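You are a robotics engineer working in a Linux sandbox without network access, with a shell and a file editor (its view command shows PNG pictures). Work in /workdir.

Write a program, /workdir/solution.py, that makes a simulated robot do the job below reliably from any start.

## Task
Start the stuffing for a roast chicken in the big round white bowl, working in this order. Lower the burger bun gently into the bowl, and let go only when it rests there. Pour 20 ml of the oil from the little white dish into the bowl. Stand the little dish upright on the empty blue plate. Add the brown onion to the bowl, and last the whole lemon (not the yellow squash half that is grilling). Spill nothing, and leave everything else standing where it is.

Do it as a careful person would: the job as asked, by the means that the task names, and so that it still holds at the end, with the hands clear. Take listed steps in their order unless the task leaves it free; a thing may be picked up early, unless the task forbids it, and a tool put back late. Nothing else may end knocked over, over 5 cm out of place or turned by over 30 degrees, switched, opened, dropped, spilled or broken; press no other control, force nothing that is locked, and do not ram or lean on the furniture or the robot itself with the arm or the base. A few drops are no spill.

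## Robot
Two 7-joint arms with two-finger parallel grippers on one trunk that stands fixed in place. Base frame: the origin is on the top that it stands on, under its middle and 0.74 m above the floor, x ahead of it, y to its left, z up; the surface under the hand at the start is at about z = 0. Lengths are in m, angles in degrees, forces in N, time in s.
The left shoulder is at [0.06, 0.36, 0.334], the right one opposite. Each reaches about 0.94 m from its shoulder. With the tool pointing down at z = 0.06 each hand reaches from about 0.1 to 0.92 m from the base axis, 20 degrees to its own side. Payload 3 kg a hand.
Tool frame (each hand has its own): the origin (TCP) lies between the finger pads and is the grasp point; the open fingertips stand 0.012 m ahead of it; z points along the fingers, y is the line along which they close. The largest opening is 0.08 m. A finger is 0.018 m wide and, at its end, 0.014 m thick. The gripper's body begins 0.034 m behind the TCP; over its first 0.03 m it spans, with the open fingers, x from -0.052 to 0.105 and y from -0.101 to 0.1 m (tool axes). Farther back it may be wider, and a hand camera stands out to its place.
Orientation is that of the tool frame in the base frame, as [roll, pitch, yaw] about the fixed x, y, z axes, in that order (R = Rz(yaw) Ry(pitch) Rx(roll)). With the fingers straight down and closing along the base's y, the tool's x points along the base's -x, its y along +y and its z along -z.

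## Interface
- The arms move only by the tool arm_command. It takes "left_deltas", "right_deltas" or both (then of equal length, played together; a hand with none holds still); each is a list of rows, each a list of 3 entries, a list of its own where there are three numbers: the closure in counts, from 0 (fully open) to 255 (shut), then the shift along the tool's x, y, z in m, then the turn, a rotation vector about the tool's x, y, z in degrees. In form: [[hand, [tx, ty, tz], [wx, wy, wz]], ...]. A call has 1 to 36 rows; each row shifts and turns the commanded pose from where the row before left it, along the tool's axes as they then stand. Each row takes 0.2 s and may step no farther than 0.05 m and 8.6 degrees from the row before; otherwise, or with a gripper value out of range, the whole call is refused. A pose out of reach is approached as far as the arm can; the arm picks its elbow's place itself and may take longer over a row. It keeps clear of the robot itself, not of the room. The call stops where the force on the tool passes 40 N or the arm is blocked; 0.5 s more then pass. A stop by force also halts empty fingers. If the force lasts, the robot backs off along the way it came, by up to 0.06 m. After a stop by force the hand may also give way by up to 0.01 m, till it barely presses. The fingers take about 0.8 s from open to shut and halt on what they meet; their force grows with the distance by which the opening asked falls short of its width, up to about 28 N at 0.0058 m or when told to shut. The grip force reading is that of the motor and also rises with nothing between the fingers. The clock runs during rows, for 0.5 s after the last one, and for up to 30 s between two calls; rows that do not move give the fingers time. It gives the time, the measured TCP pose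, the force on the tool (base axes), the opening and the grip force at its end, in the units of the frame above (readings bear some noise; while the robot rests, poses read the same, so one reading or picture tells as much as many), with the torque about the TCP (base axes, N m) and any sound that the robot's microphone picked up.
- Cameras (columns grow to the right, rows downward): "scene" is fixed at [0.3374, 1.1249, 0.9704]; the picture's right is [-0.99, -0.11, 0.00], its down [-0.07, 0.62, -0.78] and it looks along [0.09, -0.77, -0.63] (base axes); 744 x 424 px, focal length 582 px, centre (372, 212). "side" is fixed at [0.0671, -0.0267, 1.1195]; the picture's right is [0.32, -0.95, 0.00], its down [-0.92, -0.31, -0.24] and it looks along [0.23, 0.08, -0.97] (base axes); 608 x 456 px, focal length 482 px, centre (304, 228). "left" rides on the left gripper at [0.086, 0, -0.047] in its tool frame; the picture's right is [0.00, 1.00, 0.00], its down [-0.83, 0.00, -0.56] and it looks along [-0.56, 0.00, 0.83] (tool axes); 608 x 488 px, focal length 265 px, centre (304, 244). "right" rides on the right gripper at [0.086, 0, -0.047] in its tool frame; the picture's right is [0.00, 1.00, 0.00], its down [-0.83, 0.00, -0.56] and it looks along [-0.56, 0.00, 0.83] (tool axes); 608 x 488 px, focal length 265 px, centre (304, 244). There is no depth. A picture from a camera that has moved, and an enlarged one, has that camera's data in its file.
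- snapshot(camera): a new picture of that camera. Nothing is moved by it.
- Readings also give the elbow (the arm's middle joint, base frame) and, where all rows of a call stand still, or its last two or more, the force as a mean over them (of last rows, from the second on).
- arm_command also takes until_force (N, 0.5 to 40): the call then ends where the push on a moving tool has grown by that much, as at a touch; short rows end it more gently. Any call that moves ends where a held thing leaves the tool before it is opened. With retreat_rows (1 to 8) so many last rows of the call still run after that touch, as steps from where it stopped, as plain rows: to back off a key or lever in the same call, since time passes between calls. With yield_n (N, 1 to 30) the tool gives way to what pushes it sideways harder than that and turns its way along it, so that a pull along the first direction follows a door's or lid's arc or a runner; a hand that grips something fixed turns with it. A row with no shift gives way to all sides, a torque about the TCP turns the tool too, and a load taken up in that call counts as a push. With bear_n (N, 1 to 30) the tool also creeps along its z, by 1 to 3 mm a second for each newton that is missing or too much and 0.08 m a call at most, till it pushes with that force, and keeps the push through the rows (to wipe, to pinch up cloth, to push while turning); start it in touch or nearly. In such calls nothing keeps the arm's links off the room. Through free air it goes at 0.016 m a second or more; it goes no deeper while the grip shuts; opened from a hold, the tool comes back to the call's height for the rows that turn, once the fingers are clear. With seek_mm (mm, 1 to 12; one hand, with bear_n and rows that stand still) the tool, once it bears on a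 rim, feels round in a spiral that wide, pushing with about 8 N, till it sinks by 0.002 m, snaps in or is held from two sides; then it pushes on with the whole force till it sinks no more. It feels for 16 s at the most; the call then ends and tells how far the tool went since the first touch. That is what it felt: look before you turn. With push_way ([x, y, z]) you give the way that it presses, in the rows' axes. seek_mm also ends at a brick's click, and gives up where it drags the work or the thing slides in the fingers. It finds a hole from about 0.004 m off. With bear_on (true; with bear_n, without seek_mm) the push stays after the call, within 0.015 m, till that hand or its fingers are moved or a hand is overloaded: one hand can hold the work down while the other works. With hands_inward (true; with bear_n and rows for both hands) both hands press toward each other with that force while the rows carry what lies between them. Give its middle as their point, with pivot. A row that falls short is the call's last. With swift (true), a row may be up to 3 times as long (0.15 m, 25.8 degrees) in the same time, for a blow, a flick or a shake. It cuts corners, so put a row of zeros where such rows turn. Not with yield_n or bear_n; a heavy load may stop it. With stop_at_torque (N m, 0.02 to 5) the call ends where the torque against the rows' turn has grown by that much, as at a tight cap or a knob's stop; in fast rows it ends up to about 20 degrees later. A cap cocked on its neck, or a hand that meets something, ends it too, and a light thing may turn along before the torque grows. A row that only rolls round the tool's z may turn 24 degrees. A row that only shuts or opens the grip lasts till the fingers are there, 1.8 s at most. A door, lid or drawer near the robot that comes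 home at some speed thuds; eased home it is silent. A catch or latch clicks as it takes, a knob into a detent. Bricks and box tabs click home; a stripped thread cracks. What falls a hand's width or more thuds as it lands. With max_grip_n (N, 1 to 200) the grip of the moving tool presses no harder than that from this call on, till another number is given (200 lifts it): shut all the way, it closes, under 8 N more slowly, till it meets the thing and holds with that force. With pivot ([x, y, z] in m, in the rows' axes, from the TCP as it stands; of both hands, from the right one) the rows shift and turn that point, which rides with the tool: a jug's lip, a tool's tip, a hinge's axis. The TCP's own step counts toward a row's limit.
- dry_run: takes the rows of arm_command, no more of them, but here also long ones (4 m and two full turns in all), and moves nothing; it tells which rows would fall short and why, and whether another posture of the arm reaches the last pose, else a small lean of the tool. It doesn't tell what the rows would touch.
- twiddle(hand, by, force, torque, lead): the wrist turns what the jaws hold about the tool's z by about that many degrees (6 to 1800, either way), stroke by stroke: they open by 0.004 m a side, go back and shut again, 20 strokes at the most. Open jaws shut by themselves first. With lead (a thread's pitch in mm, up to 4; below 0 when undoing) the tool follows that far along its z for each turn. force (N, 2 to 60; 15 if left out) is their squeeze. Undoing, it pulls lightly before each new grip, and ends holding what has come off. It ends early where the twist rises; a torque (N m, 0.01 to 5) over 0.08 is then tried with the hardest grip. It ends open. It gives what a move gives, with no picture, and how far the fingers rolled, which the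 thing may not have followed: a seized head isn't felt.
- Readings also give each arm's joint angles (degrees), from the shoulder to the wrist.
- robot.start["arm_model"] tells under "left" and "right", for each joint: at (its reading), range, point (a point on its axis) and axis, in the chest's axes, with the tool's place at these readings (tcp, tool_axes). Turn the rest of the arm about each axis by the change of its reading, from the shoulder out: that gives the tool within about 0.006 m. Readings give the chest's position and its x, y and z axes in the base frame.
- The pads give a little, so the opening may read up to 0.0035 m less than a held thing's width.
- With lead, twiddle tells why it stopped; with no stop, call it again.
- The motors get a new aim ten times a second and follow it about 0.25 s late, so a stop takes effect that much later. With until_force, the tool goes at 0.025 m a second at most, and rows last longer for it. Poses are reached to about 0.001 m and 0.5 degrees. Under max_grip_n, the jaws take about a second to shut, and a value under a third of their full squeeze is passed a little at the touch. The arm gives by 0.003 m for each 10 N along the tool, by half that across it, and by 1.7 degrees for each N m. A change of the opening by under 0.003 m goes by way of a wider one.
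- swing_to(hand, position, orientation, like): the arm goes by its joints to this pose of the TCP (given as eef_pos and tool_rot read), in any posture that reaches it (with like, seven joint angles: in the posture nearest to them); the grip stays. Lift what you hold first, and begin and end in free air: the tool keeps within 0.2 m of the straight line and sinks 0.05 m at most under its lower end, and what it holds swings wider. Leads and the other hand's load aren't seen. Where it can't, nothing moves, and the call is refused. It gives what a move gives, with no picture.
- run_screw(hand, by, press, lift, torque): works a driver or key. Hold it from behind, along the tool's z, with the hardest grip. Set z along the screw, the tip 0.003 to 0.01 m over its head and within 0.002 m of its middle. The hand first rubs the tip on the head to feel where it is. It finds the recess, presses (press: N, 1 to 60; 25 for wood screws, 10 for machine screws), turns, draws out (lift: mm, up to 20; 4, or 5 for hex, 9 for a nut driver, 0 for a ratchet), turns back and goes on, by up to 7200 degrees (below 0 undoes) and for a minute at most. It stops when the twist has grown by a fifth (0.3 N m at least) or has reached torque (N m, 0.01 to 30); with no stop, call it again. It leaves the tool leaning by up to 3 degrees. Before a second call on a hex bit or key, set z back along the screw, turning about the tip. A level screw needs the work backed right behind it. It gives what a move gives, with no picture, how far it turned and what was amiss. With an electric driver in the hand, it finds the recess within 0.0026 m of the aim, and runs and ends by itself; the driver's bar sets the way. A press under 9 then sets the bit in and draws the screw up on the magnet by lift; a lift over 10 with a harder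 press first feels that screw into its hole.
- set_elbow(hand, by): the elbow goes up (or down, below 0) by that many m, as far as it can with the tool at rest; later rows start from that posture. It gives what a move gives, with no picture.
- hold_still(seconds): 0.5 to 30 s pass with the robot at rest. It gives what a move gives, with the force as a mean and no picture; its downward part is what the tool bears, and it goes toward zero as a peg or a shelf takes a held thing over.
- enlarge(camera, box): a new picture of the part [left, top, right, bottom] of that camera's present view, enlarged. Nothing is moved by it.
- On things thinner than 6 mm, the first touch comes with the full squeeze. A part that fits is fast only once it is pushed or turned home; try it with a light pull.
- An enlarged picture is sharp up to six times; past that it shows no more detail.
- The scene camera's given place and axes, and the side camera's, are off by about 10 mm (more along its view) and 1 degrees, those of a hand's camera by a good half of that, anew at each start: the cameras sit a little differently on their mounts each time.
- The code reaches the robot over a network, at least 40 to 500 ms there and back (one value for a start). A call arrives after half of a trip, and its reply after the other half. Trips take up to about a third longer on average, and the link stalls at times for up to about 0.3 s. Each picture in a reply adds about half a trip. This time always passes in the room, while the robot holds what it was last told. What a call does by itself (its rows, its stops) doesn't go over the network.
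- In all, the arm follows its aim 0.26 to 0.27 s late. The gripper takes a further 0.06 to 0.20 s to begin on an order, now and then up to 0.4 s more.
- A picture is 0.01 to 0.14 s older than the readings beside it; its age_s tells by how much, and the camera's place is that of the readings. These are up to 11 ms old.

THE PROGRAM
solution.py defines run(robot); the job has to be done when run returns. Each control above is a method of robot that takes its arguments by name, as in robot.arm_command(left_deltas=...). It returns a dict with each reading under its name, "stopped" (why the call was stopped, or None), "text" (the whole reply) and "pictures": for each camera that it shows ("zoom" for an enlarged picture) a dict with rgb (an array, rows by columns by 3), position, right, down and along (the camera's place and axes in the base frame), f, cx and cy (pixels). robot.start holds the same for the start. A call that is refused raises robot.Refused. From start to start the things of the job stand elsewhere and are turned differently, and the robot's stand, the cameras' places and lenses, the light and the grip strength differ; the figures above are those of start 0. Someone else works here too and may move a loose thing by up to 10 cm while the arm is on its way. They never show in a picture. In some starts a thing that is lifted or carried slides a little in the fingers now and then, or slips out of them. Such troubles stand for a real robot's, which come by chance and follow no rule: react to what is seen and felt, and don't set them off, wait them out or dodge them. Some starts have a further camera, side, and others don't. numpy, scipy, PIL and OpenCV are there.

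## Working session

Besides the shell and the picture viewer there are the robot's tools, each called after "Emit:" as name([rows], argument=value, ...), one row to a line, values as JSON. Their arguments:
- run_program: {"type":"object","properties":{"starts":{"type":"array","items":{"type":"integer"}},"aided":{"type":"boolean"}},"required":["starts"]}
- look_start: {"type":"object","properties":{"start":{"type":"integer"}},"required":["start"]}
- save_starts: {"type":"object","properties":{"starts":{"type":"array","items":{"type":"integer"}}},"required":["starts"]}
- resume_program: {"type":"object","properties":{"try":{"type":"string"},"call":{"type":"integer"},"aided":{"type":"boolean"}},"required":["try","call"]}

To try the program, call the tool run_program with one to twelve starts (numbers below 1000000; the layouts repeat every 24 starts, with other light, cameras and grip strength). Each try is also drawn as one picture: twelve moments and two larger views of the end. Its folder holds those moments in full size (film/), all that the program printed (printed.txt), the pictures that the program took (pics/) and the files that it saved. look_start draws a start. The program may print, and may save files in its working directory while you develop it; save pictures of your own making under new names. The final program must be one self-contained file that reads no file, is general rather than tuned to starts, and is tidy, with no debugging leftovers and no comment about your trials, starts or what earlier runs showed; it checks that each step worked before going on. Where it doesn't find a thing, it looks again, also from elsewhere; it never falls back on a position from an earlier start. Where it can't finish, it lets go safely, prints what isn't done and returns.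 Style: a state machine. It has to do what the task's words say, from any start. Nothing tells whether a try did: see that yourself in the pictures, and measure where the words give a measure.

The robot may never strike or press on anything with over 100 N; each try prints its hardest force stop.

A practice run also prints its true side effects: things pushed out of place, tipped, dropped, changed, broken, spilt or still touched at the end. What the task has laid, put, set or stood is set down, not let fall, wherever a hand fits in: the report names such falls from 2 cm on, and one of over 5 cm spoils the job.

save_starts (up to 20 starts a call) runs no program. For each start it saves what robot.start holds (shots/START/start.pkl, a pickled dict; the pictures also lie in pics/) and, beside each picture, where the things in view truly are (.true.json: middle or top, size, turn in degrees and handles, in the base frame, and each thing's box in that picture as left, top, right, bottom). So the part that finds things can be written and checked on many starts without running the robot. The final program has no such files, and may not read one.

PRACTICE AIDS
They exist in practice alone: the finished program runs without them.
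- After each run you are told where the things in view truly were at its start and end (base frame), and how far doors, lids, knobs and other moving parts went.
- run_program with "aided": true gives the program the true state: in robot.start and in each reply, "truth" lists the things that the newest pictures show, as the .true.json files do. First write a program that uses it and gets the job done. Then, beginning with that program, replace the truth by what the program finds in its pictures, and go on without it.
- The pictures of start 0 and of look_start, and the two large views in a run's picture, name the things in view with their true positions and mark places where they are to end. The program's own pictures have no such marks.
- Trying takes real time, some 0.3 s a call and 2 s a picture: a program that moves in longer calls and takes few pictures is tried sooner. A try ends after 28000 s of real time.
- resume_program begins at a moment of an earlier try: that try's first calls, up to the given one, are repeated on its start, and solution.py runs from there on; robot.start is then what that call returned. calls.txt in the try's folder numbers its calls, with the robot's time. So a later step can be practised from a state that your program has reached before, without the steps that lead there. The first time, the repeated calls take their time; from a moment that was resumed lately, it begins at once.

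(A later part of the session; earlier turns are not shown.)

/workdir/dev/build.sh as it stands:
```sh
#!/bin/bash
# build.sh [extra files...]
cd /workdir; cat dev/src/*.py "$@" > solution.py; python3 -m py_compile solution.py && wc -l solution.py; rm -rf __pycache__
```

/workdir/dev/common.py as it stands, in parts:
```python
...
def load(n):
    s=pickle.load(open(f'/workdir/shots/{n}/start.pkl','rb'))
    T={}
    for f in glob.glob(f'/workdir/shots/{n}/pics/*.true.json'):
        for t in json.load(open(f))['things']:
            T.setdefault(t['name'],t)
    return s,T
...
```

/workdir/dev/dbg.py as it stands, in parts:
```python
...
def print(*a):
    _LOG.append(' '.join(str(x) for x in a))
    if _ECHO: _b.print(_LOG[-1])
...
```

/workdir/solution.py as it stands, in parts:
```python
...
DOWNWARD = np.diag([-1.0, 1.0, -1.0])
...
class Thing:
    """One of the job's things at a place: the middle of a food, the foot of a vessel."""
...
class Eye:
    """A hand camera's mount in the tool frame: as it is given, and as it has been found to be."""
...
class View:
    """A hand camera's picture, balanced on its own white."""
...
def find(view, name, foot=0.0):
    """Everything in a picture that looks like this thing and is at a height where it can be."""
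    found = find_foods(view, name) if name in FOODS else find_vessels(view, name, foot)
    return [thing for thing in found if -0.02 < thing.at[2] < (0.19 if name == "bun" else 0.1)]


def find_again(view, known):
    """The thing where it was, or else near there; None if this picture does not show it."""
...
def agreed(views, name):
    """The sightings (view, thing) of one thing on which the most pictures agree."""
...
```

```bash
cd /workdir; cat dev/measure.py; cat > dev/t_empty.py <<'E'
import sys,glob,json,os,numpy as np
sys.path.insert(0,'/workdir'); sys.dont_write_bytecode=True
from solution import *
from PIL import Image
from multiprocessing import Pool
def pic(f):
    j=json.load(open(f[:-4]+'.json')); j['rgb']=np.array(Image.open(f).convert('RGB')); return j
def eye(d,h):
    p=pic(f'{d}/pics/000_{h}.png'); pose=np.r_[np.array(p['position'])-DOWNWARD@[.086,0,-.047],0,0,0]; return Eye(p,pose)
def one(a):
    d,lo,hi=a; out=[]
    fs=[f for f in sorted(glob.glob(d+'/pics/*.png')) if lo<=int(os.path.basename(f)[:3])<=hi]
    V=[View(pic(f),eye(d,f[:-4].split('_')[-1]),.08) for f in fs]
    s=agreed(V,'dish'); allf=[np.round(t.at[:2],2).tolist() for v in V for t in find(v,'dish')]
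    return d[-10:],len(s),np.round(np.mean([t.at for _,t in s],0),3) if s else None,'others',[a for a in allf if not s or np.hypot(*(np.array(a)-s[0][1].at[:2]))>.04]
if __name__=='__main__':
    d='/workdir/runs/050_start6311'
    v=View(pic(d+'/pics/250_right.png'),eye(d,'right'),.02); t=find_again(v,Thing('dish',[.63,.212,.006])); print(t and (t.at,t.quality))
    jobs=[(d,272,289),(d,298,314)]+[(x,3,22) for x in sorted(glob.glob('/workdir/runs/050_*')+glob.glob('/workdir/runs/046_*'))]
    for r in Pool(4).imap(one,jobs): print(*r)
E
time OMP_NUM_THREADS=1 python3 dev/t_empty.py
```

```text
# offline: oil in the dish before and after the pour, from the pictures a clean run took
exec(open('/workdir/dev/lib.py').read())
import pickle,sys,warnings
warnings.simplefilter('ignore')
for d in sorted(glob.glob(sys.argv[1])):
    k=d.split('start')[-1]; st=pickle.load(open(f'/workdir/shots/{k}/start.pkl','rb'))
    arms={n:Arm(st,n) for n in HANDS}; eyes={n:Eye(st['pictures'][n],arms[n].pose) for n in HANDS}
    P=[p for p in runpics(d) if p['cam'] in HANDS and not os.path.basename(p['file']).startswith('000')]
    V={n:[View(p,eyes[n],.08) for p in P[:12] if p['cam']==n] for n in HANDS}
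    for n in HANDS: eyes[n].shift+=shift_by_pads(V[n])
    V=sum(V.values(),[])
    for v in V: v.place()
    found=reconcile({n:s for n in SHAPES if (s:=agreed(V,n))},list(eyes.values()))
    out=[]
    for p in P[12:]:
        v=View(p,eyes[p['cam']],.02); num=os.path.basename(p['file'])[:3]
        if apart(v.tcp,found['dish'].at)<.09 and v.tcp[2]<.16:
            s=find_again(v,found['dish'])
            if s: out.append(f"{num}:standing {oil_in(v,s) or -1:.1f}/{oil_in(v,fit_dish(v,s)) or -1:.1f}"); continue
        v=View(p,eyes[p['cam']],.004); best=None
        for side in(-1,1):
            g=backed(leaning(.0178*UP-.0376*heading(0.),0.,RIM_LEAN,side),.012); h=Held(Thing('dish',np.zeros(3)),g)
            for s in SLIPS:
                f=fit_dish(v,h.slipped(v,*s))
                if best is None or f.quality>best.quality: best=f
        if best.quality>.68:
            t=np.degrees(np.arccos(best.axis[2])); o=oil_in(v,best) if t<8 else None
            out.append(f"{num}:z{((best.at+.015*best.axis-v.tcp)@v.tool)[2]*1e3:.0f} t{t:.0f}"+(f" {o:.1f}ml" if o else ''))
    print(k,' | '.join(out),flush=True)
(array([0.6309403 , 0.21922008, 0.006     ]), np.float64(1.0))
_start6311 10 [0.629 0.219 0.   ] others []
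_start6311 8 [0.628 0.22  0.   ] others []
_start1200 10 [ 0.38  -0.214  0.   ] others []
_start1225 7 [ 0.255 -0.197  0.   ] others []
_start1250 6 [ 0.22 -0.31  0.  ] others []
_start1275 8 [ 0.274 -0.186  0.   ] others []
_start1300 10 [ 0.458 -0.219  0.   ] others []
_start1325 8 [ 0.325 -0.382  0.   ] others []
_start1350 10 [ 0.414 -0.254  0.   ] others []
_start1375 8 [ 0.432 -0.364  0.   ] others []
_start1400 8 [ 0.283 -0.408  0.   ] others []
_start1425 11 [ 0.452 -0.091  0.   ] others []
_start1450 7 [ 0.247 -0.282  0.   ] others []
_start1475 10 [ 0.44  -0.238  0.   ] others []
_start4452 9 [ 0.325 -0.335  0.   ] others []
_start4621 7 [ 0.206 -0.304  0.   ] others []
_start4790 10 [ 0.453 -0.255  0.   ] others []
_start4959 7 [ 0.282 -0.419  0.   ] others []
_start5128 12 [ 0.365 -0.081  0.   ] others []
_start5297 8 [ 0.339 -0.497  0.   ] others []
_start5466 9 [ 0.343 -0.402  0.   ] others []
_start5635 9 [ 0.436 -0.305  0.   ] others []
_start5804 7 [ 0.261 -0.282  0.   ] others []
_start5973 10 [ 0.434 -0.279  0.   ] others []
_start6142 7 [ 0.24  -0.565  0.   ] others []
_start6311 10 [ 0.387 -0.253  0.   ] others []
real	0m53.385s
user	1m35.982s
sys	0m6.325s
```

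```bash
cd /workdir; dev/build.sh; cp solution.py dev/solution_final2.py; md5sum solution.py; grep -c "_Spy\|truth" solution.py; awk 'length>120' solution.py | wc -l
```

```text
1431 solution.py
cf7f03587d77d826a59d80c275d58d63  solution.py
0
0
```

Emit:
run_program(starts=[2424,2593,2762,2931,3100,3269,3438,3607,3776,3945,4114,4283])

```text
start 2424: the program ran to its end; ended at 333 s after 164 calls; force stops 0; side effects: none; picture: runs/052_start2424/film.png
truly, at the start (base frame, m): burger bun middle [0.32, 0.228, 0.138]; white vegetable bowl middle [0.619, -0.172, 0.033], turned 170.0 degrees; white oil dish middle [0.383, -0.218, 0.015], turned -55.0 degrees; blue meat plate middle [0.58, 0.21, 0.013], turned -90.0 degrees; onion middle [0.243, 0.367, 0.039], turned 179.0 degrees; lemon middle [0.235, -0.107, 0.029]; yellow squash half middle [0.487, 0.48, 0.209], turned -90.0 degrees; pepper mill middle [0.67, -0.35, 0.09], turned -90.0 degrees; thick chicken breast middle [0.558, 0.585, 0.216]; olive oil bottle middle [0.65, -0.43, 0.144], turned -70.0 degrees; salt shaker middle [0.58, -0.34, 0.044], turned -90.0 degrees; short tongs middle [0.818, 0.304, 0.019], turned 175.0 degrees; barbecue sauce bottle flip lid middle [0.38, -0.44, 0.2], turned to -0.0 degrees (shut 0.0, open 150.0); dial middle [0.5, -0.43, 0.048], turned to 0.0 degrees (shut 0.0, open 355.0); drink can middle [0.32, 0.23, 0.058], turned -90.0 degrees
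truly, at the end (base frame, m): burger bun middle [0.587, -0.167, 0.035]; white vegetable bowl middle [0.619, -0.172, 0.033], turned 170.0 degrees; white oil dish middle [0.581, 0.21, 0.021], turned 59.0 degrees; blue meat plate middle [0.58, 0.21, 0.013], turned -90.0 degrees; onion middle [0.653, -0.207, 0.052], turned 162.0 degrees; lemon middle [0.659, -0.143, 0.054]; thick chicken breast middle [0.558, 0.585, 0.216]; yellow squash half middle [0.487, 0.48, 0.209], turned -90.0 degrees; chicken strip middle [0.548, 0.708, 0.206]; cast iron grate middle [0.565, 0.682, 0.193], turned -85.0 degrees; lid middle [0.65, -0.43, 0.282], turned -70.0 degrees; barbecue sauce bottle flip lid middle [0.38, -0.44, 0.2], turned to -0.0 degrees (shut 0.0, open 150.0); flat chicken breast middle [0.566, 0.791, 0.21]; gas grill middle [0.565, 0.682, 0.103], turned -85.0 degrees; courgette piece middle [0.483, 0.861, 0.21], turned -96.0 degrees
truly, parts that move: barbecue sauce bottle flip lid turns from 0 (shut) to 150 (open) degrees: -0 at the start, -0 to -0 on the way, -0 at the end; dial turns from 0 (shut) to 355 (open) degrees: 0 at the start, 0 to 0 on the way, 0 at the end
All steps are done.

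start 2593: the program ran to its end; ended at 375 s after 160 calls; force stops 0; side effects: none; picture: runs/052_start2593/film.png
truly, at the start (base frame, m): burger bun middle [0.37, 0.178, 0.138]; white vegetable bowl middle [0.572, -0.127, 0.033], turned -1.0 degrees; white oil dish middle [0.254, -0.199, 0.015], turned -41.0 degrees; blue meat plate middle [0.63, 0.16, 0.013], turned -90.0 degrees; onion middle [0.329, 0.43, 0.039], turned -18.0 degrees; lemon middle [0.255, 0.077, 0.029]; yellow squash half middle [0.537, 0.43, 0.209], turned -90.0 degrees; drink can middle [0.37, 0.18, 0.058], turned -90.0 degrees; lid middle [0.7, -0.48, 0.282], turned -70.0 degrees; thick chicken breast middle [0.608, 0.535, 0.216]; barbecue sauce bottle flip lid middle [0.43, -0.49, 0.2], turned to -0.0 degrees (shut 0.0, open 150.0); salt shaker middle [0.63, -0.39, 0.044], turned -90.0 degrees; pepper mill middle [0.72, -0.4, 0.09], turned -90.0 degrees; olive oil bottle middle [0.7, -0.48, 0.144], turned -70.0 degrees; barbecue sauce bottle middle [0.43, -0.49, 0.098], turned -10.0 degrees; dial middle [0.55, -0.48, 0.048], turned to 0.0 degrees (shut 0.0, open 355.0)
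truly, at the end (base frame, m): burger bun middle [0.547, -0.143, 0.034]; white vegetable bowl middle [0.572, -0.126, 0.033], turned -1.0 degrees; white oil dish middle [0.633, 0.16, 0.021], turned -111.0 degrees; blue meat plate middle [0.63, 0.16, 0.013], turned -90.0 degrees; onion middle [0.608, -0.086, 0.051], turned -56.0 degrees; lemon middle [0.613, -0.157, 0.062]; thick chicken breast middle [0.608, 0.535, 0.216]; yellow squash half middle [0.537, 0.43, 0.209], turned -90.0 degrees; barbecue sauce bottle flip lid middle [0.43, -0.49, 0.2], turned to -0.0 degrees (shut 0.0, open 150.0); chicken strip middle [0.598, 0.658, 0.206]; cast iron grate middle [0.615, 0.632, 0.193], turned -85.0 degrees; lid middle [0.7, -0.48, 0.282], turned -70.0 degrees; flat chicken breast middle [0.616, 0.741, 0.21]; courgette piece middle [0.533, 0.811, 0.21], turned -96.0 degrees; gas grill middle [0.615, 0.632, 0.103], turned -85.0 degrees; courgette piece middle [0.589, 0.819, 0.212], turned -82.0 degrees
truly, parts that move: barbecue sauce bottle flip lid turns from 0 (shut) to 150 (open) degrees: -0 at the start, -0 to -0 on the way, -0 at the end; dial turns from 0 (shut) to 355 (open) degrees: 0 at the start, 0 to 0 on the way, 0 at the end
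All steps are done.

start 2762: the program ran to its end; ended at 472 s after 214 calls; force stops 0; side effects: spilled 10 ml or g; something was spilt; picture: runs/052_start2762/film.png
truly, at the start (base frame, m): burger bun middle [0.32, 0.128, 0.138]; white vegetable bowl middle [0.626, -0.164, 0.033], turned 178.0 degrees; white oil dish middle [0.222, -0.315, 0.015], turned -29.0 degrees; blue meat plate middle [0.58, 0.11, 0.013], turned -90.0 degrees; onion middle [0.268, 0.339, 0.039], turned -70.0 degrees; lemon middle [0.401, -0.211, 0.029]; yellow squash half middle [0.487, 0.38, 0.209], turned -90.0 degrees; thick chicken breast middle [0.558, 0.485, 0.216]; drink can middle [0.32, 0.13, 0.058], turned -90.0 degrees; lid middle [0.65, -0.53, 0.282], turned -70.0 degrees; cast iron grate middle [0.565, 0.582, 0.193], turned -85.0 degrees; chicken strip middle [0.548, 0.608, 0.206]; barbecue sauce bottle flip lid middle [0.38, -0.54, 0.2], turned to -0.0 degrees (shut 0.0, open 150.0); pepper mill middle [0.67, -0.45, 0.09], turned -90.0 degrees; salt shaker middle [0.58, -0.44, 0.044], turned -90.0 degrees; short tongs middle [0.818, 0.204, 0.019], turned 175.0 degrees
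truly, at the end (base frame, m): burger bun middle [0.614, -0.192, 0.034]; white vegetable bowl middle [0.626, -0.164, 0.033], turned 178.0 degrees; white oil dish middle [0.58, 0.11, 0.021], turned -134.0 degrees; blue meat plate middle [0.58, 0.11, 0.013], turned -90.0 degrees; onion middle [0.619, -0.109, 0.055], turned -78.0 degrees; lemon middle [0.679, -0.142, 0.046]; thick chicken breast middle [0.558, 0.485, 0.216]; chicken strip middle [0.548, 0.608, 0.206]; lid middle [0.65, -0.53, 0.282], turned -70.0 degrees; barbecue sauce bottle flip lid middle [0.38, -0.54, 0.2], turned to -0.0 degrees (shut 0.0, open 150.0); cast iron grate middle [0.565, 0.582, 0.193], turned -85.0 degrees; yellow squash half middle [0.487, 0.38, 0.209], turned -90.0 degrees; flat chicken breast middle [0.566, 0.691, 0.21]; courgette piece middle [0.483, 0.761, 0.21], turned -96.0 degrees; courgette piece middle [0.539, 0.769, 0.212], turned -82.0 degrees; gas grill middle [0.565, 0.582, 0.103], turned -85.0 degrees
truly, parts that move: barbecue sauce bottle flip lid turns from 0 (shut) to 150 (open) degrees: -0 at the start, -0 to -0 on the way, -0 at the end; dial turns from 0 (shut) to 355 (open) degrees: 0 at the start, 0 to 0 on the way, 0 at the end
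pick: the dish is not between the fingers
All steps are done.
Amiss: the dish slipped out of the fingers, so oil may be spilt

start 2931: the program ran to its end; ended at 333 s after 162 calls; force stops 0; side effects: none; picture: runs/052_start2931/film.png
truly, at the start (base frame, m): burger bun middle [0.32, 0.178, 0.138]; white vegetable bowl middle [0.532, -0.129, 0.033], turned 9.0 degrees; white oil dish middle [0.274, -0.183, 0.015], turned 156.0 degrees; blue meat plate middle [0.58, 0.16, 0.013], turned -90.0 degrees; onion middle [0.257, 0.411, 0.039], turned -143.0 degrees; lemon middle [0.197, -0.06, 0.029]; yellow squash half middle [0.487, 0.43, 0.209], turned -90.0 degrees; thick chicken breast middle [0.558, 0.535, 0.216]; pepper mill middle [0.67, -0.4, 0.09], turned -90.0 degrees; salt shaker middle [0.58, -0.39, 0.044], turned -90.0 degrees; olive oil bottle middle [0.65, -0.48, 0.144], turned -70.0 degrees; drink can middle [0.32, 0.18, 0.058], turned -90.0 degrees; barbecue sauce bottle flip lid middle [0.38, -0.49, 0.2], turned to -0.0 degrees (shut 0.0, open 150.0); dial middle [0.5, -0.48, 0.048], turned to 0.0 degrees (shut 0.0, open 355.0); cast iron grate middle [0.565, 0.632, 0.193], turned -85.0 degrees; kitchen timer middle [0.5, -0.48, 0.017], turned -90.0 degrees
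truly, at the end (base frame, m): burger bun middle [0.508, -0.149, 0.034]; white vegetable bowl middle [0.532, -0.128, 0.033], turned 9.0 degrees; white oil dish middle [0.583, 0.161, 0.021], turned 107.0 degrees; blue meat plate middle [0.58, 0.16, 0.013], turned -90.0 degrees; onion middle [0.558, -0.085, 0.053], turned 133.0 degrees; lemon middle [0.588, -0.147, 0.053]; thick chicken breast middle [0.558, 0.535, 0.216]; yellow squash half middle [0.487, 0.43, 0.209], turned -90.0 degrees; chicken strip middle [0.548, 0.658, 0.206]; lid middle [0.65, -0.48, 0.282], turned -70.0 degrees; cast iron grate middle [0.565, 0.632, 0.193], turned -85.0 degrees; barbecue sauce bottle flip lid middle [0.38, -0.49, 0.2], turned to -0.0 degrees (shut 0.0, open 150.0); flat chicken breast middle [0.566, 0.741, 0.21]; gas grill middle [0.565, 0.632, 0.103], turned -85.0 degrees; courgette piece middle [0.483, 0.811, 0.21], turned -96.0 degrees; courgette piece middle [0.539, 0.819, 0.212], turned -82.0 degrees
truly, parts that move: barbecue sauce bottle flip lid turns from 0 (shut) to 150 (open) degrees: -0 at the start, -0 to -0 on the way, -0 at the end; dial turns from 0 (shut) to 355 (open) degrees: 0 at the start, 0 to 0 on the way, 0 at the end
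All steps are done.

start 3100: the program ran to its end; ended at 343 s after 162 calls; force stops 0; side effects: none; picture: runs/052_start3100/film.png
truly, at the start (base frame, m): burger bun middle [0.37, 0.128, 0.138]; white vegetable bowl middle [0.651, -0.263, 0.033], turned 103.0 degrees; white oil dish middle [0.459, -0.219, 0.015], turned 176.0 degrees; blue meat plate middle [0.63, 0.11, 0.013], turned -90.0 degrees; onion middle [0.27, 0.253, 0.039], turned 36.0 degrees; lemon middle [0.426, -0.073, 0.029]; yellow squash half middle [0.537, 0.38, 0.209], turned -90.0 degrees; barbecue sauce bottle flip lid middle [0.43, -0.54, 0.2], turned to -0.0 degrees (shut 0.0, open 150.0); lid middle [0.7, -0.53, 0.282], turned -70.0 degrees; thick chicken breast middle [0.608, 0.485, 0.216]; barbecue sauce bottle middle [0.43, -0.54, 0.098], turned -10.0 degrees; salt shaker middle [0.63, -0.44, 0.044], turned -90.0 degrees; dial middle [0.55, -0.53, 0.048], turned to 0.0 degrees (shut 0.0, open 355.0); olive oil bottle middle [0.7, -0.53, 0.144], turned -70.0 degrees; pepper mill middle [0.72, -0.45, 0.09], turned -90.0 degrees; drink can middle [0.37, 0.13, 0.058], turned -90.0 degrees
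truly, at the end (base frame, m): burger bun middle [0.623, -0.275, 0.035]; white vegetable bowl middle [0.653, -0.262, 0.033], turned 104.0 degrees; white oil dish middle [0.63, 0.111, 0.021], turned -85.0 degrees; blue meat plate middle [0.63, 0.11, 0.013], turned -90.0 degrees; onion middle [0.7, -0.265, 0.052], turned 150.0 degrees; lemon middle [0.662, -0.212, 0.051]; thick chicken breast middle [0.608, 0.485, 0.216]; barbecue sauce bottle flip lid middle [0.43, -0.54, 0.2], turned to -0.0 degrees (shut 0.0, open 150.0); chicken strip middle [0.599, 0.608, 0.206]; yellow squash half middle [0.537, 0.38, 0.209], turned -90.0 degrees; cast iron grate middle [0.615, 0.582, 0.193], turned -85.0 degrees; lid middle [0.7, -0.53, 0.282], turned -70.0 degrees; flat chicken breast middle [0.616, 0.691, 0.21]; courgette piece middle [0.533, 0.761, 0.21], turned -96.0 degrees; courgette piece middle [0.589, 0.769, 0.212], turned -82.0 degrees; gas grill middle [0.615, 0.582, 0.103], turned -85.0 degrees
truly, parts that move: barbecue sauce bottle flip lid turns from 0 (shut) to 150 (open) degrees: -0 at the start, -0 to -0 on the way, -0 at the end; dial turns from 0 (shut) to 355 (open) degrees: 0 at the start, 0 to 0 on the way, 0 at the end
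All steps are done.

start 3269: the program ran to its end; ended at 316 s after 165 calls; force stops 0; side effects: none; picture: runs/052_start3269/film.png
truly, at the start (base frame, m): burger bun middle [0.37, 0.128, 0.138]; white vegetable bowl middle [0.645, -0.255, 0.033], turned 93.0 degrees; white oil dish middle [0.327, -0.384, 0.015], turned -37.0 degrees; blue meat plate middle [0.63, 0.11, 0.013], turned -90.0 degrees; onion middle [0.282, 0.34, 0.039], turned 11.0 degrees; lemon middle [0.356, -0.136, 0.029]; lid middle [0.7, -0.53, 0.282], turned -70.0 degrees; barbecue sauce bottle flip lid middle [0.43, -0.54, 0.2], turned to -0.0 degrees (shut 0.0, open 150.0); olive oil bottle middle [0.7, -0.53, 0.144], turned -70.0 degrees; pepper mill middle [0.72, -0.45, 0.09], turned -90.0 degrees; salt shaker middle [0.63, -0.44, 0.044], turned -90.0 degrees; barbecue sauce bottle middle [0.43, -0.54, 0.098], turned -10.0 degrees; dial middle [0.55, -0.53, 0.048], turned to 0.0 degrees (shut 0.0, open 355.0); yellow squash half middle [0.537, 0.38, 0.209], turned -90.0 degrees; drink can middle [0.37, 0.13, 0.058], turned -90.0 degrees; kitchen timer middle [0.55, -0.53, 0.017], turned -90.0 degrees
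truly, at the end (base frame, m): burger bun middle [0.624, -0.279, 0.036]; white vegetable bowl middle [0.647, -0.253, 0.033], turned 91.0 degrees; white oil dish middle [0.631, 0.11, 0.021], turned -97.0 degrees; blue meat plate middle [0.63, 0.11, 0.013], turned -90.0 degrees; onion middle [0.656, -0.21, 0.048], turned 168.0 degrees; lemon middle [0.703, -0.265, 0.046]; thick chicken breast middle [0.608, 0.485, 0.216]; barbecue sauce bottle flip lid middle [0.43, -0.54, 0.2], turned to -0.0 degrees (shut 0.0, open 150.0); chicken strip middle [0.598, 0.608, 0.206]; yellow squash half middle [0.537, 0.38, 0.209], turned -90.0 degrees; cast iron grate middle [0.615, 0.582, 0.193], turned -85.0 degrees; lid middle [0.7, -0.53, 0.282], turned -70.0 degrees; flat chicken breast middle [0.616, 0.691, 0.21]; courgette piece middle [0.533, 0.761, 0.21], turned -96.0 degrees; courgette piece middle [0.589, 0.769, 0.212], turned -82.0 degrees; gas grill middle [0.615, 0.582, 0.103], turned -85.0 degrees
truly, parts that move: barbecue sauce bottle flip lid turns from 0 (shut) to 150 (open) degrees: -0 at the start, -0 to -0 on the way, -0 at the end; dial turns from 0 (shut) to 355 (open) degrees: 0 at the start, 0 to 0 on the way, 0 at the end
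All steps are done.

start 3438: the program ran to its end; ended at 474 s after 207 calls; force stops 0; side effects: spilled 19 ml or g; something was spilt; picture: runs/052_start3438/film.png
truly, at the start (base frame, m): burger bun middle [0.32, 0.078, 0.138]; white vegetable bowl middle [0.615, -0.233, 0.033], turned -101.0 degrees; white oil dish middle [0.413, -0.255, 0.015], turned 41.0 degrees; blue meat plate middle [0.58, 0.06, 0.013], turned -90.0 degrees; onion middle [0.209, 0.236, 0.039], turned 87.0 degrees; lemon middle [0.276, -0.124, 0.029]; yellow squash half middle [0.487, 0.33, 0.209], turned -90.0 degrees; thick chicken breast middle [0.558, 0.435, 0.216]; lid middle [0.65, -0.58, 0.282], turned -70.0 degrees; barbecue sauce bottle flip lid middle [0.38, -0.59, 0.2], turned to -0.0 degrees (shut 0.0, open 150.0); salt shaker middle [0.58, -0.49, 0.044], turned -90.0 degrees; cast iron grate middle [0.565, 0.532, 0.193], turned -85.0 degrees; pepper mill middle [0.67, -0.5, 0.09], turned -90.0 degrees; drink can middle [0.32, 0.08, 0.058], turned -90.0 degrees; chicken strip middle [0.548, 0.558, 0.206]; olive oil bottle middle [0.65, -0.58, 0.144], turned -70.0 degrees
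truly, at the end (base frame, m): burger bun middle [0.594, -0.21, 0.034]; white vegetable bowl middle [0.615, -0.233, 0.033], turned -101.0 degrees; white oil dish middle [0.582, 0.061, 0.021], turned 141.0 degrees; blue meat plate middle [0.58, 0.06, 0.013], turned -90.0 degrees; onion middle [0.63, -0.286, 0.055], turned -150.0 degrees; lemon middle [0.672, -0.231, 0.046]; chicken strip middle [0.548, 0.558, 0.206]; lid middle [0.65, -0.58, 0.282], turned -70.0 degrees; thick chicken breast middle [0.558, 0.435, 0.216]; barbecue sauce bottle flip lid middle [0.38, -0.59, 0.2], turned to -0.0 degrees (shut 0.0, open 150.0); cast iron grate middle [0.565, 0.532, 0.193], turned -85.0 degrees; flat chicken breast middle [0.566, 0.641, 0.21]; courgette piece middle [0.483, 0.711, 0.21], turned -96.0 degrees; yellow squash half middle [0.487, 0.33, 0.209], turned -90.0 degrees; courgette piece middle [0.539, 0.719, 0.212], turned -82.0 degrees; courgette piece middle [0.608, 0.739, 0.21], turned -88.0 degrees
truly, parts that move: barbecue sauce bottle flip lid turns from 0 (shut) to 150 (open) degrees: -0 at the start, -0 to -0 on the way, -0 at the end; dial turns from 0 (shut) to 355 (open) degrees: 0 at the start, 0 to 0 on the way, 0 at the end
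pick: the dish is not between the fingers
All steps are done.
Amiss: the dish slipped out of the fingers, so oil may be spilt; the oil that is left does not show that 20 ml were poured

start 3607: the program ran to its end; ended at 322 s after 160 calls; force stops 0; side effects: none; picture: runs/052_start3607/film.png
truly, at the start (base frame, m): burger bun middle [0.32, 0.178, 0.138]; white vegetable bowl middle [0.634, -0.153, 0.033], turned 171.0 degrees; white oil dish middle [0.435, -0.361, 0.015], turned -7.0 degrees; blue meat plate middle [0.58, 0.16, 0.013], turned -90.0 degrees; onion middle [0.23, 0.369, 0.039], turned 123.0 degrees; lemon middle [0.417, -0.069, 0.029]; yellow squash half middle [0.487, 0.43, 0.209], turned -90.0 degrees; lid middle [0.65, -0.48, 0.282], turned -70.0 degrees; barbecue sauce bottle flip lid middle [0.38, -0.49, 0.2], turned to -0.0 degrees (shut 0.0, open 150.0); salt shaker middle [0.58, -0.39, 0.044], turned -90.0 degrees; pepper mill middle [0.67, -0.4, 0.09], turned -90.0 degrees; thick chicken breast middle [0.558, 0.535, 0.216]; olive oil bottle middle [0.65, -0.48, 0.144], turned -70.0 degrees; barbecue sauce bottle middle [0.38, -0.49, 0.098], turned -10.0 degrees; dial middle [0.5, -0.48, 0.048], turned to 0.0 degrees (shut 0.0, open 355.0); drink can middle [0.32, 0.18, 0.058], turned -90.0 degrees
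truly, at the end (base frame, m): burger bun middle [0.605, -0.159, 0.034]; white vegetable bowl middle [0.634, -0.153, 0.033], turned 171.0 degrees; white oil dish middle [0.581, 0.162, 0.021], turned 90.0 degrees; blue meat plate middle [0.58, 0.16, 0.013], turned -90.0 degrees; onion middle [0.69, -0.158, 0.05], turned -41.0 degrees; lemon middle [0.644, -0.101, 0.056]; thick chicken breast middle [0.558, 0.535, 0.216]; yellow squash half middle [0.487, 0.43, 0.209], turned -90.0 degrees; chicken strip middle [0.548, 0.658, 0.206]; lid middle [0.65, -0.48, 0.282], turned -70.0 degrees; cast iron grate middle [0.565, 0.632, 0.193], turned -85.0 degrees; barbecue sauce bottle flip lid middle [0.38, -0.49, 0.2], turned to -0.0 degrees (shut 0.0, open 150.0); flat chicken breast middle [0.566, 0.741, 0.21]; gas grill middle [0.565, 0.632, 0.103], turned -85.0 degrees; courgette piece middle [0.483, 0.811, 0.21], turned -96.0 degrees; courgette piece middle [0.539, 0.819, 0.212], turned -82.0 degrees
truly, parts that move: barbecue sauce bottle flip lid turns from 0 (shut) to 150 (open) degrees: -0 at the start, -0 to -0 on the way, -0 at the end; dial turns from 0 (shut) to 355 (open) degrees: 0 at the start, 0 to 0 on the way, 0 at the end
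All steps are done.

start 3776: the program ran to its end; ended at 375 s after 166 calls; force stops 0; side effects: none; picture: runs/052_start3776/film.png
truly, at the start (base frame, m): burger bun middle [0.32, 0.128, 0.138]; white vegetable bowl middle [0.622, -0.178, 0.033], turned -20.0 degrees; white oil dish middle [0.28, -0.414, 0.015], turned 81.0 degrees; blue meat plate middle [0.58, 0.11, 0.013], turned -90.0 degrees; onion middle [0.261, 0.407, 0.039], turned 17.0 degrees; lemon middle [0.337, -0.171, 0.029]; yellow squash half middle [0.487, 0.38, 0.209], turned -90.0 degrees; thick chicken breast middle [0.558, 0.485, 0.216]; lid middle [0.65, -0.53, 0.282], turned -70.0 degrees; drink can middle [0.32, 0.13, 0.058], turned -90.0 degrees; pepper mill middle [0.67, -0.45, 0.09], turned -90.0 degrees; olive oil bottle middle [0.65, -0.53, 0.144], turned -70.0 degrees; salt shaker middle [0.58, -0.44, 0.044], turned -90.0 degrees; cast iron grate middle [0.565, 0.582, 0.193], turned -85.0 degrees; barbecue sauce bottle flip lid middle [0.38, -0.54, 0.2], turned to -0.0 degrees (shut 0.0, open 150.0); chicken strip middle [0.548, 0.608, 0.206]
truly, at the end (base frame, m): burger bun middle [0.611, -0.207, 0.034]; white vegetable bowl middle [0.622, -0.178, 0.033], turned -20.0 degrees; white oil dish middle [0.582, 0.109, 0.021], turned -132.0 degrees; blue meat plate middle [0.58, 0.11, 0.013], turned -90.0 degrees; onion middle [0.656, -0.147, 0.056], turned 108.0 degrees; lemon middle [0.595, -0.138, 0.057]; thick chicken breast middle [0.558, 0.485, 0.216]; chicken strip middle [0.548, 0.608, 0.206]; lid middle [0.65, -0.53, 0.282], turned -70.0 degrees; barbecue sauce bottle flip lid middle [0.38, -0.54, 0.2], turned to -0.0 degrees (shut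 0.0, open 150.0); cast iron grate middle [0.565, 0.582, 0.193], turned -85.0 degrees; yellow squash half middle [0.487, 0.38, 0.209], turned -90.0 degrees; flat chicken breast middle [0.566, 0.691, 0.21]; courgette piece middle [0.483, 0.761, 0.21], turned -96.0 degrees; courgette piece middle [0.539, 0.769, 0.212], turned -82.0 degrees; gas grill middle [0.565, 0.582, 0.103], turned -85.0 degrees
truly, parts that move: barbecue sauce bottle flip lid turns from 0 (shut) to 150 (open) degrees: -0 at the start, -0 to -0 on the way, -0 at the end; dial turns from 0 (shut) to 355 (open) degrees: 0 at the start, 0 to 0 on the way, 0 at the end
All steps are done.

start 3945: the program ran to its end; ended at 317 s after 164 calls; force stops 0; side effects: none; picture: runs/052_start3945/film.png
truly, at the start (base frame, m): burger bun middle [0.37, 0.228, 0.138]; white vegetable bowl middle [0.667, -0.127, 0.033], turned 77.0 degrees; white oil dish middle [0.453, -0.092, 0.015], turned 133.0 degrees; blue meat plate middle [0.63, 0.21, 0.013], turned -90.0 degrees; onion middle [0.316, 0.357, 0.039], turned -98.0 degrees; lemon middle [0.258, 0.105, 0.029]; lid middle [0.7, -0.43, 0.282], turned -70.0 degrees; yellow squash half middle [0.537, 0.48, 0.209], turned -90.0 degrees; pepper mill middle [0.72, -0.35, 0.09], turned -90.0 degrees; olive oil bottle middle [0.7, -0.43, 0.144], turned -70.0 degrees; salt shaker middle [0.63, -0.34, 0.044], turned -90.0 degrees; drink can middle [0.37, 0.23, 0.058], turned -90.0 degrees; thick chicken breast middle [0.608, 0.585, 0.216]; dial middle [0.55, -0.43, 0.048], turned to 0.0 degrees (shut 0.0, open 355.0); barbecue sauce bottle middle [0.43, -0.44, 0.098], turned -10.0 degrees; kitchen timer middle [0.55, -0.43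, 0.017], turned -90.0 degrees
truly, at the end (base frame, m): burger bun middle [0.64, -0.14, 0.034]; white vegetable bowl middle [0.667, -0.127, 0.033], turned 77.0 degrees; white oil dish middle [0.631, 0.21, 0.021], turned -143.0 degrees; blue meat plate middle [0.63, 0.21, 0.013], turned -90.0 degrees; onion middle [0.698, -0.079, 0.05], turned 51.0 degrees; lemon middle [0.719, -0.151, 0.045]; yellow squash half middle [0.537, 0.48, 0.209], turned -90.0 degrees; thick chicken breast middle [0.608, 0.585, 0.216]; barbecue sauce bottle flip lid middle [0.43, -0.44, 0.2], turned to -0.0 degrees (shut 0.0, open 150.0); chicken strip middle [0.598, 0.708, 0.206]; cast iron grate middle [0.615, 0.682, 0.193], turned -85.0 degrees; lid middle [0.7, -0.43, 0.282], turned -70.0 degrees; flat chicken breast middle [0.616, 0.791, 0.21]; gas grill middle [0.615, 0.682, 0.103], turned -85.0 degrees; courgette piece middle [0.533, 0.861, 0.21], turned -96.0 degrees
truly, parts that move: dial turns from 0 (shut) to 355 (open) degrees: 0 at the start, 0 to 0 on the way, 0 at the end; barbecue sauce bottle flip lid turns from 0 (shut) to 150 (open) degrees: -0 at the start, -0 to -0 on the way, -0 at the end
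All steps are done.

start 4114: the program ran to its end; ended at 379 s after 166 calls; force stops 0; side effects: none; picture: runs/052_start4114/film.png
truly, at the start (base frame, m): burger bun middle [0.37, 0.228, 0.138]; white vegetable bowl middle [0.549, -0.077, 0.033], turned -13.0 degrees; white oil dish middle [0.247, -0.287, 0.015], turned 79.0 degrees; blue meat plate middle [0.63, 0.21, 0.013], turned -90.0 degrees; onion middle [0.31, 0.332, 0.039], turned -94.0 degrees; lemon middle [0.272, -0.099, 0.029]; lid middle [0.7, -0.43, 0.282], turned -70.0 degrees; yellow squash half middle [0.537, 0.48, 0.209], turned -90.0 degrees; barbecue sauce bottle flip lid middle [0.43, -0.44, 0.2], turned to -0.0 degrees (shut 0.0, open 150.0); drink can middle [0.37, 0.23, 0.058], turned -90.0 degrees; olive oil bottle middle [0.7, -0.43, 0.144], turned -70.0 degrees; pepper mill middle [0.72, -0.35, 0.09], turned -90.0 degrees; salt shaker middle [0.63, -0.34, 0.044], turned -90.0 degrees; thick chicken breast middle [0.608, 0.585, 0.216]; barbecue sauce bottle middle [0.43, -0.44, 0.098], turned -10.0 degrees; dial middle [0.55, -0.43, 0.048], turned to 0.0 degrees (shut 0.0, open 355.0)
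truly, at the end (base frame, m): burger bun middle [0.531, -0.103, 0.035]; white vegetable bowl middle [0.549, -0.077, 0.033], turned -13.0 degrees; white oil dish middle [0.63, 0.213, 0.021], turned -38.0 degrees; blue meat plate middle [0.63, 0.21, 0.013], turned -90.0 degrees; onion middle [0.602, -0.059, 0.052], turned 69.0 degrees; lemon middle [0.545, -0.021, 0.046]; yellow squash half middle [0.537, 0.48, 0.209], turned -90.0 degrees; thick chicken breast middle [0.608, 0.585, 0.216]; barbecue sauce bottle flip lid middle [0.43, -0.44, 0.2], turned to -0.0 degrees (shut 0.0, open 150.0); chicken strip middle [0.598, 0.708, 0.206]; cast iron grate middle [0.615, 0.682, 0.193], turned -85.0 degrees; lid middle [0.7, -0.43, 0.282], turned -70.0 degrees; flat chicken breast middle [0.616, 0.791, 0.21]; gas grill middle [0.615, 0.682, 0.103], turned -85.0 degrees; courgette piece middle [0.533, 0.861, 0.21], turned -96.0 degrees
truly, parts that move: barbecue sauce bottle flip lid turns from 0 (shut) to 150 (open) degrees: -0 at the start, -0 to -0 on the way, -0 at the end; dial turns from 0 (shut) to 355 (open) degrees: 0 at the start, 0 to 0 on the way, 0 at the end
All steps are done.

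start 4283: the program ran to its end; ended at 363 s after 166 calls; force stops 0; side effects: none; picture: runs/052_start4283/film.png
truly, at the start (base frame, m): burger bun middle [0.37, 0.128, 0.138]; white vegetable bowl middle [0.64, -0.264, 0.033], turned -7.0 degrees; white oil dish middle [0.44, -0.239, 0.015], turned -112.0 degrees; blue meat plate middle [0.63, 0.11, 0.013], turned -90.0 degrees; onion middle [0.237, 0.318, 0.039], turned 47.0 degrees; lemon middle [0.301, -0.168, 0.029]; yellow squash half middle [0.537, 0.38, 0.209], turned -90.0 degrees; barbecue sauce bottle flip lid middle [0.43, -0.54, 0.2], turned to -0.0 degrees (shut 0.0, open 150.0); lid middle [0.7, -0.53, 0.282], turned -70.0 degrees; salt shaker middle [0.63, -0.44, 0.044], turned -90.0 degrees; pepper mill middle [0.72, -0.45, 0.09], turned -90.0 degrees; barbecue sauce bottle middle [0.43, -0.54, 0.098], turned -10.0 degrees; thick chicken breast middle [0.608, 0.485, 0.216]; olive oil bottle middle [0.7, -0.53, 0.144], turned -70.0 degrees; dial middle [0.55, -0.53, 0.048], turned to 0.0 degrees (shut 0.0, open 355.0); kitchen timer middle [0.55, -0.53, 0.017], turned -90.0 degrees
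truly, at the end (base frame, m): burger bun middle [0.62, -0.287, 0.034]; white vegetable bowl middle [0.641, -0.263, 0.033], turned -6.0 degrees; white oil dish middle [0.632, 0.111, 0.021], turned -122.0 degrees; blue meat plate middle [0.63, 0.11, 0.013], turned -90.0 degrees; onion middle [0.683, -0.252, 0.049], turned 85.0 degrees; lemon middle [0.622, -0.213, 0.051]; thick chicken breast middle [0.608, 0.485, 0.216]; barbecue sauce bottle flip lid middle [0.43, -0.54, 0.2], turned to -0.0 degrees (shut 0.0, open 150.0); chicken strip middle [0.598, 0.608, 0.206]; yellow squash half middle [0.537, 0.38, 0.209], turned -90.0 degrees; cast iron grate middle [0.615, 0.582, 0.193], turned -85.0 degrees; lid middle [0.7, -0.53, 0.282], turned -70.0 degrees; flat chicken breast middle [0.616, 0.691, 0.21]; courgette piece middle [0.533, 0.761, 0.21], turned -96.0 degrees; courgette piece middle [0.589, 0.769, 0.212], turned -82.0 degrees; gas grill middle [0.615, 0.582, 0.103], turned -85.0 degrees
truly, parts that move: barbecue sauce bottle flip lid turns from 0 (shut) to 150 (open) degrees: -0 at the start, -0 to -0 on the way, -0 at the end; dial turns from 0 (shut) to 355 (open) degrees: 0 at the start, 0 to 0 on the way, 0 at the end
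All steps are done.
```

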